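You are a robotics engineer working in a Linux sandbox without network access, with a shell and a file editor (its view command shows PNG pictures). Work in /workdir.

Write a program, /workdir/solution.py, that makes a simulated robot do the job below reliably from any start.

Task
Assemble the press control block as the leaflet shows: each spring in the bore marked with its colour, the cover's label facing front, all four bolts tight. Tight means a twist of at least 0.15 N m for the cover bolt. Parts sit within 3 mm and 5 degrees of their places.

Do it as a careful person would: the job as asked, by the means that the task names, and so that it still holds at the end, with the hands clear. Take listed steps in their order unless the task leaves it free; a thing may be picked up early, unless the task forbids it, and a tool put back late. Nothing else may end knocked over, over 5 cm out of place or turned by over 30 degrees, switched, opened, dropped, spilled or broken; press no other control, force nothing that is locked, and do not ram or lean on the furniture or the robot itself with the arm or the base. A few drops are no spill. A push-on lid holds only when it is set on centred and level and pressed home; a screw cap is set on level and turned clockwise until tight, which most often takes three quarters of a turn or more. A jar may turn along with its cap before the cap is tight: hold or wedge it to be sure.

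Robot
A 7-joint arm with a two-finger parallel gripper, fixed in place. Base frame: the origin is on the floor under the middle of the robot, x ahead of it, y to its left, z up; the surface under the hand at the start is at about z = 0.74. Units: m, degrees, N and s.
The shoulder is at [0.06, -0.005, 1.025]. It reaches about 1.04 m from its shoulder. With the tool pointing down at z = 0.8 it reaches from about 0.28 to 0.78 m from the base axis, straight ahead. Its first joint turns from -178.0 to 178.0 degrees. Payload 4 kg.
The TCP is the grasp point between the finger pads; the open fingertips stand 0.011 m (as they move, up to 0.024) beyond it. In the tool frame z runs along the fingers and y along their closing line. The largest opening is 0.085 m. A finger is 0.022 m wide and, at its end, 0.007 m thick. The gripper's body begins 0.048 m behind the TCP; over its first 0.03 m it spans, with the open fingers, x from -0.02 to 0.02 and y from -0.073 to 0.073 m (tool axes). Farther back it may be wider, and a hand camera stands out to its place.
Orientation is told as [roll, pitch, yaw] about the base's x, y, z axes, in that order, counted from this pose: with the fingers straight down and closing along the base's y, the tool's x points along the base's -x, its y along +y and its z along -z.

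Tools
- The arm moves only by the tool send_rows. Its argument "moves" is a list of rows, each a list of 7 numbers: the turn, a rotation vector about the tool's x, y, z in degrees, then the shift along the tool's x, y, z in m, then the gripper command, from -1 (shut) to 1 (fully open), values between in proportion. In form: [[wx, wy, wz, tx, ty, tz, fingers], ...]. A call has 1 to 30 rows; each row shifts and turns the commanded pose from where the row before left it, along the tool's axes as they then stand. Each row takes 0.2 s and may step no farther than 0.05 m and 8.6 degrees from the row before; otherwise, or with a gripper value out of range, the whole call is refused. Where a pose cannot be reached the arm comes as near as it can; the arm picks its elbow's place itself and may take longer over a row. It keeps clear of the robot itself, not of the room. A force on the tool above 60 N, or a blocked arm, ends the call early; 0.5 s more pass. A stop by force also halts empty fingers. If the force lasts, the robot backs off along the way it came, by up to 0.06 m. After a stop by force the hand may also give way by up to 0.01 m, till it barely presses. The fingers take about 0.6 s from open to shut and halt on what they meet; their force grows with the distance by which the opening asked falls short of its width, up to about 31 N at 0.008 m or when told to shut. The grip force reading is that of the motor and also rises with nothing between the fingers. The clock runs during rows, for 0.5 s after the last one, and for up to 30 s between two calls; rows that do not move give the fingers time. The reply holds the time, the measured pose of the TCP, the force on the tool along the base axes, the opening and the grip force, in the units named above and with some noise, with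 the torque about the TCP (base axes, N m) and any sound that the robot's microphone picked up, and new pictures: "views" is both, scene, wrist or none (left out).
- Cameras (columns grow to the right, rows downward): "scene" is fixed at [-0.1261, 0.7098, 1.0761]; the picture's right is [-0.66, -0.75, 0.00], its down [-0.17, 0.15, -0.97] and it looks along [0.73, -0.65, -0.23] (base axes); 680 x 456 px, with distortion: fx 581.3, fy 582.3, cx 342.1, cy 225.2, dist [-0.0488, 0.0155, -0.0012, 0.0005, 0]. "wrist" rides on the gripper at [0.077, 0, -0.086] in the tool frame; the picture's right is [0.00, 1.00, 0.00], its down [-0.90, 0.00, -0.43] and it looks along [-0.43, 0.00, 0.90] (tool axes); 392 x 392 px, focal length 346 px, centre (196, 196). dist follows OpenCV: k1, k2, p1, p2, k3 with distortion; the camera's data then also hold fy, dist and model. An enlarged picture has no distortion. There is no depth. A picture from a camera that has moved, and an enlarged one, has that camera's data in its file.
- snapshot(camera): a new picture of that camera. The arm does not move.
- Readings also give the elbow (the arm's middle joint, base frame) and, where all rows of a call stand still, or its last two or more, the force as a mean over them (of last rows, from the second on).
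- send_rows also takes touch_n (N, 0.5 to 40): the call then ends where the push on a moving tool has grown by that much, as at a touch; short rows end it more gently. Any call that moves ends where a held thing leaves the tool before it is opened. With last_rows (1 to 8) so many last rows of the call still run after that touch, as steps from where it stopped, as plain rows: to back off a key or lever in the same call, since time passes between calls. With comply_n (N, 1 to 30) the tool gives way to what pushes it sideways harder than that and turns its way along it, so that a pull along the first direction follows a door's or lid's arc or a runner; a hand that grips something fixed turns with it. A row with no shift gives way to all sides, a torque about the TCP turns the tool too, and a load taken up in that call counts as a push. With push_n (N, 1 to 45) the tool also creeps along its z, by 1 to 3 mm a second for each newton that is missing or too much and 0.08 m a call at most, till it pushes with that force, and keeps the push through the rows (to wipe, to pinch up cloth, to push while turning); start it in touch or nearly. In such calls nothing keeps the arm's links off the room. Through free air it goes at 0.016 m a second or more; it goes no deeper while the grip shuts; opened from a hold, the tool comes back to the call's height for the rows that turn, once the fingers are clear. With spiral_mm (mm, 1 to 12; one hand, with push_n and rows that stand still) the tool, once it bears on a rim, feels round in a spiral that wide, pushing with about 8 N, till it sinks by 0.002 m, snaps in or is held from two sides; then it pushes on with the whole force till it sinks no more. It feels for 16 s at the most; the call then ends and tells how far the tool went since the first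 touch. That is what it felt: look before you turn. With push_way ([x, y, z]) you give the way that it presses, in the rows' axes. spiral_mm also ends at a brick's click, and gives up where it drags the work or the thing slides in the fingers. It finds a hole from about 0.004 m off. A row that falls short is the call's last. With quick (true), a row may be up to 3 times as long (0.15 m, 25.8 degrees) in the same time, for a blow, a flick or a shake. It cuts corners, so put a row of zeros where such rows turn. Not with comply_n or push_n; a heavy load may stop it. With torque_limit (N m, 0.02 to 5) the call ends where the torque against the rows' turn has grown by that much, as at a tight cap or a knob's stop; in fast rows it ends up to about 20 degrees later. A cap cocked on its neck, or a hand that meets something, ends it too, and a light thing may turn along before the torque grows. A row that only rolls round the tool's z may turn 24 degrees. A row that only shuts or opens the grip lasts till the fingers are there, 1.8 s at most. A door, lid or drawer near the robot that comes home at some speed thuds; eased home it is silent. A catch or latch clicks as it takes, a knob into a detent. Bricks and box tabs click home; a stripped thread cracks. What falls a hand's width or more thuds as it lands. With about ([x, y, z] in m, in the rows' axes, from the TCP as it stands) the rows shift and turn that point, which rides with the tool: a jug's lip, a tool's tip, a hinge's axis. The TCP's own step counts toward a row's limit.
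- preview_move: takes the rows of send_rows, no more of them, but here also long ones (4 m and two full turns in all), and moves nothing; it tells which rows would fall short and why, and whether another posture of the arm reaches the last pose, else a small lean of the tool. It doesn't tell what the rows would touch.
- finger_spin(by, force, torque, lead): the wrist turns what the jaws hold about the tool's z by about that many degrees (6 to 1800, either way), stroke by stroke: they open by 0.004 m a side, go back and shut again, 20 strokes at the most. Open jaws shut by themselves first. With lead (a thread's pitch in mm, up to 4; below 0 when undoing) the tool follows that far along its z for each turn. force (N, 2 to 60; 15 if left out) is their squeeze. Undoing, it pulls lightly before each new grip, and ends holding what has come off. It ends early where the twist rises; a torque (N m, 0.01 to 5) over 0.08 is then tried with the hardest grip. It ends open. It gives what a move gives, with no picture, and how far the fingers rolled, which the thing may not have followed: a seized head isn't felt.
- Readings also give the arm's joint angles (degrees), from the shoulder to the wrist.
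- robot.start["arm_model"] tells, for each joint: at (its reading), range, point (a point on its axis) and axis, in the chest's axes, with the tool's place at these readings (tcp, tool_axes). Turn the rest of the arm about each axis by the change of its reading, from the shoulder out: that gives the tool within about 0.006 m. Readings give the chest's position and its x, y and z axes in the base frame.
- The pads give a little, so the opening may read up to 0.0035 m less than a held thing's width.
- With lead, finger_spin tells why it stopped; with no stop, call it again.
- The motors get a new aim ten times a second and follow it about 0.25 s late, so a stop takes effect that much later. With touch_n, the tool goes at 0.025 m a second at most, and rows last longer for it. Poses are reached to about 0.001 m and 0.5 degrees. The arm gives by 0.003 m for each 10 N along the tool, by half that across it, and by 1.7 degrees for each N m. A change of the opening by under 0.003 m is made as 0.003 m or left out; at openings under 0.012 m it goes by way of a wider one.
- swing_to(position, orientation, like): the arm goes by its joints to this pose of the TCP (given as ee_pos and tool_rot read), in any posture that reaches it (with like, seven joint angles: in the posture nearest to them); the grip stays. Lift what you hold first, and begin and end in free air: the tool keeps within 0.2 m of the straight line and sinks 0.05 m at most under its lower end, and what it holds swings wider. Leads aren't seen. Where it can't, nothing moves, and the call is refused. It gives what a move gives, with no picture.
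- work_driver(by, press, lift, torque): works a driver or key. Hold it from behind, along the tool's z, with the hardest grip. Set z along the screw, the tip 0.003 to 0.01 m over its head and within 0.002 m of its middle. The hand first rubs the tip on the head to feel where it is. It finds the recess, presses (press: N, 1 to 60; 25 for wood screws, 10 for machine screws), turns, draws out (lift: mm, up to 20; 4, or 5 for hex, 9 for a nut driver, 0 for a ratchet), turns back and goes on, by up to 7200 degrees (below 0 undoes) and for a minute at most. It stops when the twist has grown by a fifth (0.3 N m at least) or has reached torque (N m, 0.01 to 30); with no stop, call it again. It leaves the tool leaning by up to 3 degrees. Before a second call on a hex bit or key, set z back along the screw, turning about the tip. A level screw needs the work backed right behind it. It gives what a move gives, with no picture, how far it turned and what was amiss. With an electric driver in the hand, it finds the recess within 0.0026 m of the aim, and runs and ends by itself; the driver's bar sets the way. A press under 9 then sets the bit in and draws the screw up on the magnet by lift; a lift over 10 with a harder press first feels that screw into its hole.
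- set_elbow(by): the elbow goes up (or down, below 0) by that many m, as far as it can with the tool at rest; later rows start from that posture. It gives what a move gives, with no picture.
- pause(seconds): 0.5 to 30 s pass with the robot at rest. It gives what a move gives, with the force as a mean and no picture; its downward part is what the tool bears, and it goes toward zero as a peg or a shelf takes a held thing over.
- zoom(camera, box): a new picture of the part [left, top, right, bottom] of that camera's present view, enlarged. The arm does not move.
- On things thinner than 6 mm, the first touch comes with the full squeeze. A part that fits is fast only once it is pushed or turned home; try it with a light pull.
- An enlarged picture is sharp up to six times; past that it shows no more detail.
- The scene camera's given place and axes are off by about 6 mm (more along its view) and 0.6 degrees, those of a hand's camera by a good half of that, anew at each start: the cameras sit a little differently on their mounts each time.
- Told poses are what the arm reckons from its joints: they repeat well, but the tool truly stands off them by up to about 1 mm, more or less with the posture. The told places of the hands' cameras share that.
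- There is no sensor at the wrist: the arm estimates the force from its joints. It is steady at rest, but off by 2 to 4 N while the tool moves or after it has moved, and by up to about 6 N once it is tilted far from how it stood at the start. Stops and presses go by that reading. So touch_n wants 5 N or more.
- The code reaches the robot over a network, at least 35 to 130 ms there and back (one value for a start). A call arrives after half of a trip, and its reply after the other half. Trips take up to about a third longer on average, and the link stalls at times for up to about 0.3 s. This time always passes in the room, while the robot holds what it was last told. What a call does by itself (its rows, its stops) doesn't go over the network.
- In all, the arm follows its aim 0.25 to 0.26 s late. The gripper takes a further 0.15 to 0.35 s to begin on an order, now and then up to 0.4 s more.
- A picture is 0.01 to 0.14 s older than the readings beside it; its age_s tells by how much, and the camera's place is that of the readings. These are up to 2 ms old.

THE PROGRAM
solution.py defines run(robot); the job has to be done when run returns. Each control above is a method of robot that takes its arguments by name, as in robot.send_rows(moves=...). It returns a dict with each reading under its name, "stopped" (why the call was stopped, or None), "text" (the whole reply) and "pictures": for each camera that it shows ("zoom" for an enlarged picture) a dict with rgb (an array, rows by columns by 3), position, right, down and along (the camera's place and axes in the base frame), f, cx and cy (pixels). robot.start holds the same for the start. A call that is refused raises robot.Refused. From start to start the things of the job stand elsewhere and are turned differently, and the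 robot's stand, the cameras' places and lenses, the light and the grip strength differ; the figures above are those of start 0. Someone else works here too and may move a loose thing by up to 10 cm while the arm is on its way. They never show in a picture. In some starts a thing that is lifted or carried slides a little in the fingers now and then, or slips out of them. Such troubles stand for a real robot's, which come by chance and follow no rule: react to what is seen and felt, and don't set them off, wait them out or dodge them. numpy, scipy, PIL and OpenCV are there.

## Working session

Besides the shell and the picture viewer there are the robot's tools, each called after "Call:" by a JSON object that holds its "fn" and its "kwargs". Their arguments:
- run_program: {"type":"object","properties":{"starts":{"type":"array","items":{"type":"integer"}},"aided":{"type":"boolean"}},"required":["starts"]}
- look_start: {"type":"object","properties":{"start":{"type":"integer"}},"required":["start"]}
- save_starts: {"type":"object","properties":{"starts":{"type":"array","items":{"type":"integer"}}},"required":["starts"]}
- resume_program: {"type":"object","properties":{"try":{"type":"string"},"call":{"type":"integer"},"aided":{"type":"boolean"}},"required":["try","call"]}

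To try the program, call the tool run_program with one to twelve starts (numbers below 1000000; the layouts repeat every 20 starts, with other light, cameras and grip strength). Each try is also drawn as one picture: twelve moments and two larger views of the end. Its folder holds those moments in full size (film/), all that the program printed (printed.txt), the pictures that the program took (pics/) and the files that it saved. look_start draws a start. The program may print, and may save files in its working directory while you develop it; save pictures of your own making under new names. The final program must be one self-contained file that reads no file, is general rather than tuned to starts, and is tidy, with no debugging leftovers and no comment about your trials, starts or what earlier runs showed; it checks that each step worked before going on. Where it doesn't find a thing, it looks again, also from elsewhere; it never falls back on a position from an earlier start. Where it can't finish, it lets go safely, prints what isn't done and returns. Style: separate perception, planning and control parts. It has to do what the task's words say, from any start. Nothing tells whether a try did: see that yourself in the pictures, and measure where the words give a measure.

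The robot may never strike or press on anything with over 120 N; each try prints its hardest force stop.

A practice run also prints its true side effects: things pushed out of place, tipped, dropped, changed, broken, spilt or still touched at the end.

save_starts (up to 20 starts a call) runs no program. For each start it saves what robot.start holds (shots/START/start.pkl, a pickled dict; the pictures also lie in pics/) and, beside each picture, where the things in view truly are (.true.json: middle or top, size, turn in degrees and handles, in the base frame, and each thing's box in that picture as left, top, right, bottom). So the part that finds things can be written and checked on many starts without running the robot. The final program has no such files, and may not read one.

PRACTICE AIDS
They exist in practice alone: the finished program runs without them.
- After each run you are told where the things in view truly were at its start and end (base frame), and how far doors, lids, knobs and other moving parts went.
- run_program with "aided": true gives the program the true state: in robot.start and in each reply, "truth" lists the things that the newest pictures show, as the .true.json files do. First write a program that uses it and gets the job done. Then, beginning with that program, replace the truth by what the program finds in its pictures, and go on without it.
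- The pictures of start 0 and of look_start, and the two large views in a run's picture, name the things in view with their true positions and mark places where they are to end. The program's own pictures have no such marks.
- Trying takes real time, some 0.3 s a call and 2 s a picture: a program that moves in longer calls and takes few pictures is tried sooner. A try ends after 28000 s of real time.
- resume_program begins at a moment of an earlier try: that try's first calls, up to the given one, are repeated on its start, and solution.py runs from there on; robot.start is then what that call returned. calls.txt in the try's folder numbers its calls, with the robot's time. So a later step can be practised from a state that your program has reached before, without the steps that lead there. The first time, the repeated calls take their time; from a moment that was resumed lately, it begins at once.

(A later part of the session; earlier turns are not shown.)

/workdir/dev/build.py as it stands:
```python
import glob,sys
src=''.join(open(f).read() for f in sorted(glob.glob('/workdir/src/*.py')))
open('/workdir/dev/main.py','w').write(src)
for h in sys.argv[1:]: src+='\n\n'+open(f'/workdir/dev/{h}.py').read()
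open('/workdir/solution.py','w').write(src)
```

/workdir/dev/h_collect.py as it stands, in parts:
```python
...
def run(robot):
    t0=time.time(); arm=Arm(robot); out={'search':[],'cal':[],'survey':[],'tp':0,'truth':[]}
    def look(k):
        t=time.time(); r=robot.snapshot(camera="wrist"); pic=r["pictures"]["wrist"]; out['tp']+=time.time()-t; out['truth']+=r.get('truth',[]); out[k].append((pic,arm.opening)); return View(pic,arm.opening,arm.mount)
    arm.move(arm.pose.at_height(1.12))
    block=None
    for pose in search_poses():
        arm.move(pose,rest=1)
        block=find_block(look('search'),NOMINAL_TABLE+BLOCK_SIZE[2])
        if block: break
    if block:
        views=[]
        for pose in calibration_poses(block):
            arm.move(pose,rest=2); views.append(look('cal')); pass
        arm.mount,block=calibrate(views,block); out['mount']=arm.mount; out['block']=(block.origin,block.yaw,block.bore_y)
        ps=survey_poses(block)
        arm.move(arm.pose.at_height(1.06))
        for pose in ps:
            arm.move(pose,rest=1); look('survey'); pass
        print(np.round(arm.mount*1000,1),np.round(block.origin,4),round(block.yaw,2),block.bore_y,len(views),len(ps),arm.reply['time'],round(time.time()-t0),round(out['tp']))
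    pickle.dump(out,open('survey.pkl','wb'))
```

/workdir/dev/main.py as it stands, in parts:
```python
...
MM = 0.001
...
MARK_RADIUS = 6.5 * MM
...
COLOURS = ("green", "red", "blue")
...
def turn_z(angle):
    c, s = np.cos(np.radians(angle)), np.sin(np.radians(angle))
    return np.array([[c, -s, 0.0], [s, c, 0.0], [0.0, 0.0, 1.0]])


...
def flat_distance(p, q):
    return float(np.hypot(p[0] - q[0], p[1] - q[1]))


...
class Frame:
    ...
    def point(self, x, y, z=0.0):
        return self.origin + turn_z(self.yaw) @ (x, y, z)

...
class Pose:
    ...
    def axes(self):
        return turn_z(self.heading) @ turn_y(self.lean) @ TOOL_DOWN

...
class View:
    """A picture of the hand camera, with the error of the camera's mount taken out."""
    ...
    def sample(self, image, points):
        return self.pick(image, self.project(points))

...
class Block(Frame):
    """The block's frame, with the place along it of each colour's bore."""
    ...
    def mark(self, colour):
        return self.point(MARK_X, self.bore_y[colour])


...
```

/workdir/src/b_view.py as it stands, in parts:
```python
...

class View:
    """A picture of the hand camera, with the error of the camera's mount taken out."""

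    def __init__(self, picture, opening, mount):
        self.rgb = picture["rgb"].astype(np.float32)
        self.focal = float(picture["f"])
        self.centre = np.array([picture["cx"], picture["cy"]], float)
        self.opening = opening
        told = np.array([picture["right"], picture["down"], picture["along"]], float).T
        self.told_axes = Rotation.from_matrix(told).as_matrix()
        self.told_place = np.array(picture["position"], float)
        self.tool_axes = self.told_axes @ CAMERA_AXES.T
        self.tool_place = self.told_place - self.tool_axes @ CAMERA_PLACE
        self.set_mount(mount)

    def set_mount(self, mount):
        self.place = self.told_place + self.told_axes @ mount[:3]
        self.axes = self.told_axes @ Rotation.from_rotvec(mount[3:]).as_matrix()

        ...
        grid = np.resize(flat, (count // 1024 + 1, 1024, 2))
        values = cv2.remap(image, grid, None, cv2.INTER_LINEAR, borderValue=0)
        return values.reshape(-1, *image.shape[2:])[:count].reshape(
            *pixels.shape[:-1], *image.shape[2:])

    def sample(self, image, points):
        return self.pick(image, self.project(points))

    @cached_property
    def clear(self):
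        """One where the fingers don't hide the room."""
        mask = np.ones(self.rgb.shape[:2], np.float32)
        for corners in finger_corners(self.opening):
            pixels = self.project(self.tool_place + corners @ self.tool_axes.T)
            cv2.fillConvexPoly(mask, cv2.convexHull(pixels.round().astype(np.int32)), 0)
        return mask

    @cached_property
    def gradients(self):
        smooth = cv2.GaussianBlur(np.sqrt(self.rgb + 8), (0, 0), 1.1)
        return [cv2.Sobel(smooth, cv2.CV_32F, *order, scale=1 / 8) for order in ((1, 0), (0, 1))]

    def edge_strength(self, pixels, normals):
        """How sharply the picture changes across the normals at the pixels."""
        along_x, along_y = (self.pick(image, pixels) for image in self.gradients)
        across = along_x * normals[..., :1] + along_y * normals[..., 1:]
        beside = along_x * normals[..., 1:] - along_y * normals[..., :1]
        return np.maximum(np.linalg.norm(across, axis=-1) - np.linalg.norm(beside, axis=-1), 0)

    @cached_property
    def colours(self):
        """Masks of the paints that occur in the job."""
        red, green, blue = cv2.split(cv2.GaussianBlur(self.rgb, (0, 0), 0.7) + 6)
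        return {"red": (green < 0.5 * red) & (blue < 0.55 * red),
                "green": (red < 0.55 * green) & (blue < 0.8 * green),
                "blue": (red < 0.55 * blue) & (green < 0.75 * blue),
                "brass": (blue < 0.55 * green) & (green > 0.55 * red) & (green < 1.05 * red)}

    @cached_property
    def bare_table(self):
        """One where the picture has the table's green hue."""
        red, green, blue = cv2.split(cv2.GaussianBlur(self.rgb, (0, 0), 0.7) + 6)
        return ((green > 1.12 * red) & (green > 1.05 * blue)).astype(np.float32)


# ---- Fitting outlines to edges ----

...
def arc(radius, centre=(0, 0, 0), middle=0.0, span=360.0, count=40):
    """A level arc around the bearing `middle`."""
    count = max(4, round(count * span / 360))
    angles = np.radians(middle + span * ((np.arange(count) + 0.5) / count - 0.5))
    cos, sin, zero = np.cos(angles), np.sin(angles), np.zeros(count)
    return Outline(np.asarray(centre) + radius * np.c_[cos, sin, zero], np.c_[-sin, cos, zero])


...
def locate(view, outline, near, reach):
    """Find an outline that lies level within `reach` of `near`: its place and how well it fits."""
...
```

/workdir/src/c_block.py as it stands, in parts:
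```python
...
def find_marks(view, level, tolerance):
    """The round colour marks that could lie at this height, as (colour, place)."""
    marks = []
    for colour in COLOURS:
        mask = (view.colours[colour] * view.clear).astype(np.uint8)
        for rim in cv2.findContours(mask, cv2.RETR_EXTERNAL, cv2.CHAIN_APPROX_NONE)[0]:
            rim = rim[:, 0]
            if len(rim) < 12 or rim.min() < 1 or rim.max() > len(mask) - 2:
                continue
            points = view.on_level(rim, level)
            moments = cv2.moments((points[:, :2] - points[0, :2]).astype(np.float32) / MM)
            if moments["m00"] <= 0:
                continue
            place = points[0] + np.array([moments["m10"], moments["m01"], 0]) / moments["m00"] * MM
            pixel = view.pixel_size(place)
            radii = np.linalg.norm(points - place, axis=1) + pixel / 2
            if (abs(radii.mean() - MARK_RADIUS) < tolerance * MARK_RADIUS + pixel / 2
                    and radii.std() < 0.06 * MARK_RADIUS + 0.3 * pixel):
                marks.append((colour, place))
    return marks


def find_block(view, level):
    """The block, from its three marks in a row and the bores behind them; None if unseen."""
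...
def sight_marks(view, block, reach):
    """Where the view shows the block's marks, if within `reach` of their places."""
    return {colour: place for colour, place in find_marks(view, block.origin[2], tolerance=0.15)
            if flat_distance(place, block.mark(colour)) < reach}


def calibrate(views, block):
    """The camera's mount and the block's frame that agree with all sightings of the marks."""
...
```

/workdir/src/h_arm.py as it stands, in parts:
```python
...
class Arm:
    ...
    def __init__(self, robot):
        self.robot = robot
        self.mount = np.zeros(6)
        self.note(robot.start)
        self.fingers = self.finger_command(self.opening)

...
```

View /workdir/dev/t.png

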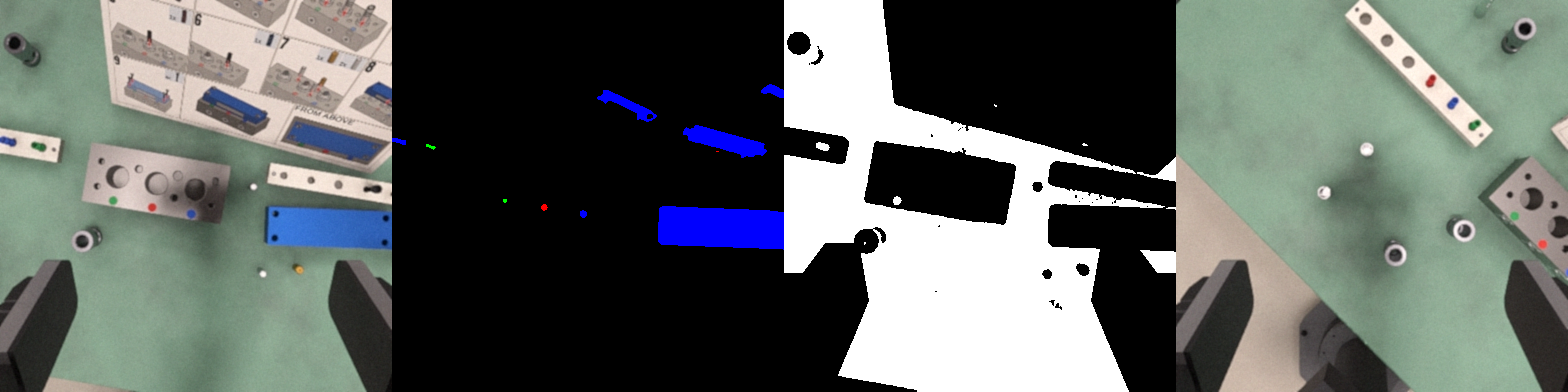

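```bash
cd /workdir; cat > dev/data.py <<'E'
import sys,glob,pickle,json,re; sys.path.insert(0,'/workdir/dev')
import numpy as np
def surveys():
    out={}
    for f in sorted(glob.glob('/workdir/runs/*/survey.pkl')):
        o=pickle.load(open(f,'rb')); s=int(re.search(r'start(\d+)',f).group(1))
        if o['survey']: out[s]=o
    return dict(sorted(out.items()))
def truth(s,o=None):
    T=[]
    for f in glob.glob(f'/workdir/shots/{s%20}/pics/*.true.json'): T+=json.load(open(f))['things']
    if o: T+=o.get('truth',[])
    U=[]
    for t in T:
        if not any(u['name']==t['name'] and np.linalg.norm(np.subtract(u['centre'],t['centre']))<.004 for u in U): U.append(t)
    return U
E
python3 - <<'E'
import sys; sys.path.insert(0,'dev')
from data import *; from main import *
np.set_printoptions(precision=2,suppress=True,linewidth=200)
for s,o in surveys().items():
    b=Block(*o['block']); vs=[View(p,w,o['mount']) for p,w in o['survey']]; cs=[View(p,w,o['mount']) for p,w in o['cal']]
    tab=np.median([np.median(v.rgb[v.bare_table>0],axis=0) for v in vs],axis=0)
    sd=np.std([np.log(m/m[1]) for m in [np.median(v.rgb[v.bare_table>0],axis=0) for v in vs]],axis=0)
    def ch(c): c=np.log((c+6)/(tab+6)); return np.array([c[0]-c[1],c[2]-c[1]])
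    d={c:np.median([v.sample(v.rgb,b.mark(c)[None])[0] for v in cs],axis=0) for c in COLOURS}
    wh=np.median([x for x in [v.sample(v.rgb,b.point(.025,y,-.036)[None])[0] for v in vs for y in (.345,.3,.39)] if x.max()>150],axis=0)
    print(s,tab,np.log(tab/tab[1])[[0,2]],sd[[0,2]],'g',ch(d['green']),'r',ch(d['red']),'b',ch(d['blue']),'w',ch(wh),wh)
print(set(t['name'] for t in truth(3,surveys()[3])))
for t in truth(3,surveys()[3]):
    if not re.search('cage|poppet|dowel|bolt$',t['name']): print(t)
E
```

```text
0 [122. 160. 139.] [-0.27 -0.14] [0.01 0.01] g [-0.72 -0.42] r [ 1.51 -0.  ] b [-0.28  0.82] w [0.26 0.08] [241.97 242.46 230.08]
1 [110.5 138.5 116.5] [-0.23 -0.17] [0.01 0.01] g [-0.71 -0.41] r [1.46 0.01] b [-0.25  0.82] w [0.25 0.09] [225.63 216.65 201.52]
2 [128.  155.  123.5] [-0.19 -0.23] [0.01 0.01] g [-0.82 -0.47] r [1.48 0.  ] b [-0.27  0.83] w [0.24 0.09] [242.18 228.55 200.95]
3 [136.5 161.  131. ] [-0.17 -0.21] [0.   0.01] g [-0.73 -0.44] r [ 1.49 -0.02] b [-0.23  0.81] w [0.2  0.09] [253.5  243.11 218.11]
4 [153.  179.5 144.5] [-0.16 -0.22] [0.01 0.01] g [-0.69 -0.42] r [ 1.4  -0.01] b [-0.25  0.79] w [0.17 0.14] [251.27 248.48 231.93]
5 [144.5 176.  142.5] [-0.2  -0.21] [0.01 0.01] g [-0.71 -0.41] r [1.46 0.01] b [-0.27  0.85] w [0.19 0.16] [253.41 253.46 241.89]
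6 [136.  158.5 123. ] [-0.15 -0.25] [0.01 0.01] g [-0.75 -0.45] r [ 1.45 -0.01] b [-0.26  0.82] w [0.21 0.11] [250.8  234.62 204.32]
7 [118. 147. 128.] [-0.22 -0.14] [0.01 0.01] g [-0.7  -0.42] r [ 1.46 -0.  ] b [-0.32  0.84] w [0.22 0.09] [231.08 229.5  220.26]
9 [119.5 149.  132.5] [-0.22 -0.12] [0.01 0.  ] g [-0.7  -0.41] r [1.46 0.02] b [-0.23  0.82] w [0.26 0.08] [232.34 222.04 214.85]
19 [136.5 167.  140. ] [-0.2  -0.18] [0.01 0.  ] g [-0.72 -0.41] r [1.45 0.  ] b [-0.22  0.79] w [0.23 0.1 ] [251.56 242.88 226.84]
{'valve cage', 'blue control cover', 'red poppet spring', 'blue poppet spring', 'brass orifice', 'hollow poppet', 'cover bolt', 'dowel pin', 'green poppet spring'}
{'name': 'brass orifice', 'centre': [0.679, -0.065, 0.752], 'size': [0.012, 0.012, 0.024], 'yaw': 62.0, 'tilt': 0, 'foot_top_z': [0.74, 0.764]}
{'name': 'blue control cover', 'centre': [0.438, -0.072, 0.756], 'size': [0.184, 0.056, 0.032], 'yaw': -81.0, 'tilt': 0, 'foot_top_z': [0.74, 0.772]}
```

```bash
cd /workdir; python3 - <<'E'
p='src/b_view.py'; s=open(p).read()
a=s.index('class View:'); b=s.index('        self.rgb =')
s=s[:a]+'''# Hues are told against the table's, as the logarithms of red and of blue over green.
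GREY = np.array([0.24, 0.09])
PAINTS = {"green": (-0.72, -0.42), "red": (1.46, 0.0), "blue": (-0.26, 0.82), "brass": (0.6, -0.7)}


@dataclass
class Optics:
    """What is learnt about the hand camera: its mount's error and how it shows the table."""
    mount: np.ndarray = field(default_factory=lambda: np.zeros(6))
    table_rgb: np.ndarray = field(default_factory=lambda: np.array([130.0, 160.0, 134.0]))


def table_colour(view):
    """The table's colour in the view; None if it shows too little of the table."""
    red, green, blue = cv2.split(cv2.GaussianBlur(view.rgb, (0, 0), 2))
    table = (green > 1.06 * red) & (green > 1.04 * blue) & (green > 60)
    return np.median(view.rgb[table], axis=0) if table.mean() > 0.1 else None


class View:
    """A picture of the hand camera, with the error of the camera's mount taken out."""

    def __init__(self, picture, opening, optics):
        self.table_rgb = optics.table_rgb
'''+s[b:]
s=s.replace("        self.set_mount(mount)\n\n","        self.set_mount(optics.mount)\n\n")
a=s.index('    @cached_property\n    def colours'); b=s.index('# ---- Fitting outlines')
s=s[:a]+'''    @cached_property
    def relative(self):
        """Red, green and blue as shares of the table's."""
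        return ((cv2.GaussianBlur(self.rgb, (0, 0), 0.6) + 6) / (self.table_rgb + 6)).astype(np.float32)

    @cached_property
    def hue(self):
        return np.log(self.relative[..., ::2] / self.relative[..., 1:2])

    def paint(self, colour):
        """From zero to one: how much of that paint each pixel shows."""
        way = np.subtract(PAINTS[colour], (0, 0) if colour == "green" else GREY)
        seen = self.hue - (PAINTS[colour] - way)
        share = seen @ way / (way @ way)
        aside = np.abs(seen @ (way[1], -way[0])) / (way @ way)
        return np.clip(2.5 * (share - np.maximum(aside - 0.15, 0) - 0.25), 0, 1).astype(np.float32)

    @cached_property
    def grey(self):
        """From zero for the table's hue to one for steel, white and black."""
        return np.clip(self.hue[..., 0] / GREY[0] * 1.5 - 0.25, 0, 1).astype(np.float32)

    @cached_property
    def bare_table(self):
        """One where the picture has the table's hue."""
        return (np.linalg.norm(self.hue - (-0.02, 0), axis=-1) < 0.14).astype(np.float32)


'''+s[b:]
open(p,'w').write(s)

p='src/c_block.py'; s=open(p).read()
s=s.replace("(view.colours[colour] * view.clear).astype(np.uint8)","(view.paint(colour) * view.clear > 0.5).astype(np.uint8)")
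s=s.replace("len(rim) < 12","len(rim) < 8")
s=s.replace('''    return {colour: place for colour, place in find_marks(view, block.origin[2], tolerance=0.15)
            if flat_distance(place, block.mark(colour)) < reach}''','''    return {colour: locate(view, arc(MARK_RADIUS), place, MM)[0]
            for colour, place in find_marks(view, block.origin[2], tolerance=0.2)
            if flat_distance(place, block.mark(colour)) < reach}''')
open(p,'w').write(s)

p='src/h_arm.py'; s=open(p).read()
s=s.replace("self.mount = np.zeros(6)","self.optics = Optics()").replace("self.mount","self.optics")
open(p,'w').write(s)
p='dev/h_collect.py'; s=open(p).read()
s=s.replace("arm.opening,arm.mount)","arm.opening,arm.optics)").replace("arm.mount","arm.optics.mount")
s=s.replace("        block=find_block(look('search'),","        v=look('search'); arm.optics.table_rgb=v.table_rgb=table_colour(v)\n        block=find_block(v,")
open(p,'w').write(s)
E
cat >> dev/data.py <<'E'
def load(o):
    import main as m
    op=m.Optics(); v=m.View(*o['search'][-1],op); op.table_rgb=m.table_colour(v)
    b=m.find_block(m.View(*o['search'][-1],op),.796)
    cs=[m.View(p,w,op) for p,w in o['cal']]
    op.mount,b=m.calibrate(cs,b)
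    return op,b,[m.View(p,w,op) for p,w in o['survey']],cs
E
python3 dev/build.py h_collect; python3 - <<'E'
import sys; sys.path.insert(0,'dev')
from data import *; from main import *
np.set_printoptions(precision=2,suppress=True,linewidth=200)
o=pickle.load(open('runs/017_start8/survey.pkl','rb'))
op=Optics(); op.table_rgb=table_colour(View(*o['search'][0],op)); print([find_block(View(p,w,op),.796) is not None for p,w in o['search']])
for s,o in surveys().items():
    op,b,vs,cs=load(o)
    r=[(p-b.mark(c))[:2]*1000 for v in cs for c,p in sight_marks(v,b,.03).items()]
    print(s,op.mount*1000,b.origin*1000,round(b.yaw,2),len(r),np.std(r,axis=0),np.abs(r).max(),[find_block(v,.796) is not None for v in vs].count(True))
E
```

```text
[True, False, False, False, False, True, False, False, False, False]
0 [ 0.26  1.95  7.7   0.52 -1.81 -0.77] [580.35 149.57 795.83] -0.13 24 [0.16 0.13] 0.3891832898409442 3
1 [ 0.22 -0.97  0.81 -4.68 -1.7  -1.61] [579.39  50.83 796.55] 0.27 24 [0.54 0.48] 1.3540867213677954 3
2 [ 2.67  2.02  1.05  3.65 -2.84 -1.55] [579.87 -49.11 795.8 ] 0.19 24 [0.14 0.12] 0.3202529008010657 3
3 [-1.56 -1.97  1.64  2.03  1.1   0.3 ] [578.6   50.09 795.54] -0.23 24 [0.2 0.2] 0.5320608548150529 3
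4 [-2.09 -0.46 -1.28 -9.35 -0.4   0.19] [630.35  99.43 794.7 ] 0.09 24 [0.12 0.13] 0.37424737017788257 3
5 [-0.03  0.13  4.31 -0.03 -2.33  0.22] [578.96 100.39 795.53] -0.16 24 [0.15 0.1 ] 0.36377423994415903 3
6 [-3.61  0.56  7.73 -3.3  -3.33 -1.17] [580.84  49.15 795.81] -0.14 24 [0.3  0.24] 0.6543767111355514 3
7 [-4.24  0.12 -3.33  3.14 -8.38  2.67] [580.21 100.1  795.92] 0.13 24 [0.16 0.11] 0.3030458254862367 3
9 [ 1.46 -2.27  2.7   7.27  2.03 -0.66] [629.98  -0.48 796.  ] -0.09 24 [0.17 0.11] 0.3561315389857267 4
19 [-0.04  0.54  5.39 -2.01  9.88 -1.23] [445.27 445.79 795.78] 44.86 24 [0.14 0.18] 0.4179209352777047 3
```

```bash
cd /workdir; cat > dev/fuse.py <<'E'
from data import *; from main import *
def H(v,fr,half,cell,z):
    R=turn_z(fr.yaw); o=fr.point(-half[0],-half[1],0); o[2]=z
    K=np.array([[v.focal,0,v.centre[0]-.5],[0,v.focal,v.centre[1]-.5],[0,0,1]])
    return K@v.axes.T@np.c_[R[:,1]*cell,R[:,0]*cell,o-v.place]
def fuse(vs,f,fr,z,half=(.38,.64),cell=.0016):
    size=(int(2*half[1]/cell),int(2*half[0]/cell)); A=0;W=0
    for v in vs:
        h=H(v,fr,half,cell,z); w=cv2.warpPerspective(v.clear,h,size,flags=cv2.INTER_LINEAR|cv2.WARP_INVERSE_MAP)
        A=A+w*cv2.warpPerspective(f(v),h,size,flags=cv2.INTER_LINEAR|cv2.WARP_INVERSE_MAP); W=W+w
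    return A/np.maximum(W,1e-3),W
if __name__=='__main__':
    S=surveys(); ims=[]
    for s in map(int,sys.argv[1:]):
        op,b,vs,cs=load(S[s])
        t,W=fuse(vs,lambda v:v.bare_table,b,b.table); g,_=fuse(vs,lambda v:v.grey,b,b.table+.03)
        ims.append(np.hstack([np.dstack([t,t,np.maximum(t,(W<.5)*.5)]),np.dstack([g]*3)])[::-1,::-1])
    cv2.imwrite('/workdir/dev/t.png',(np.vstack(ims)*255).astype(np.uint8)[...,::-1])
E
python3 dev/fuse.py 3 6 9
```

```text
(no output)
```

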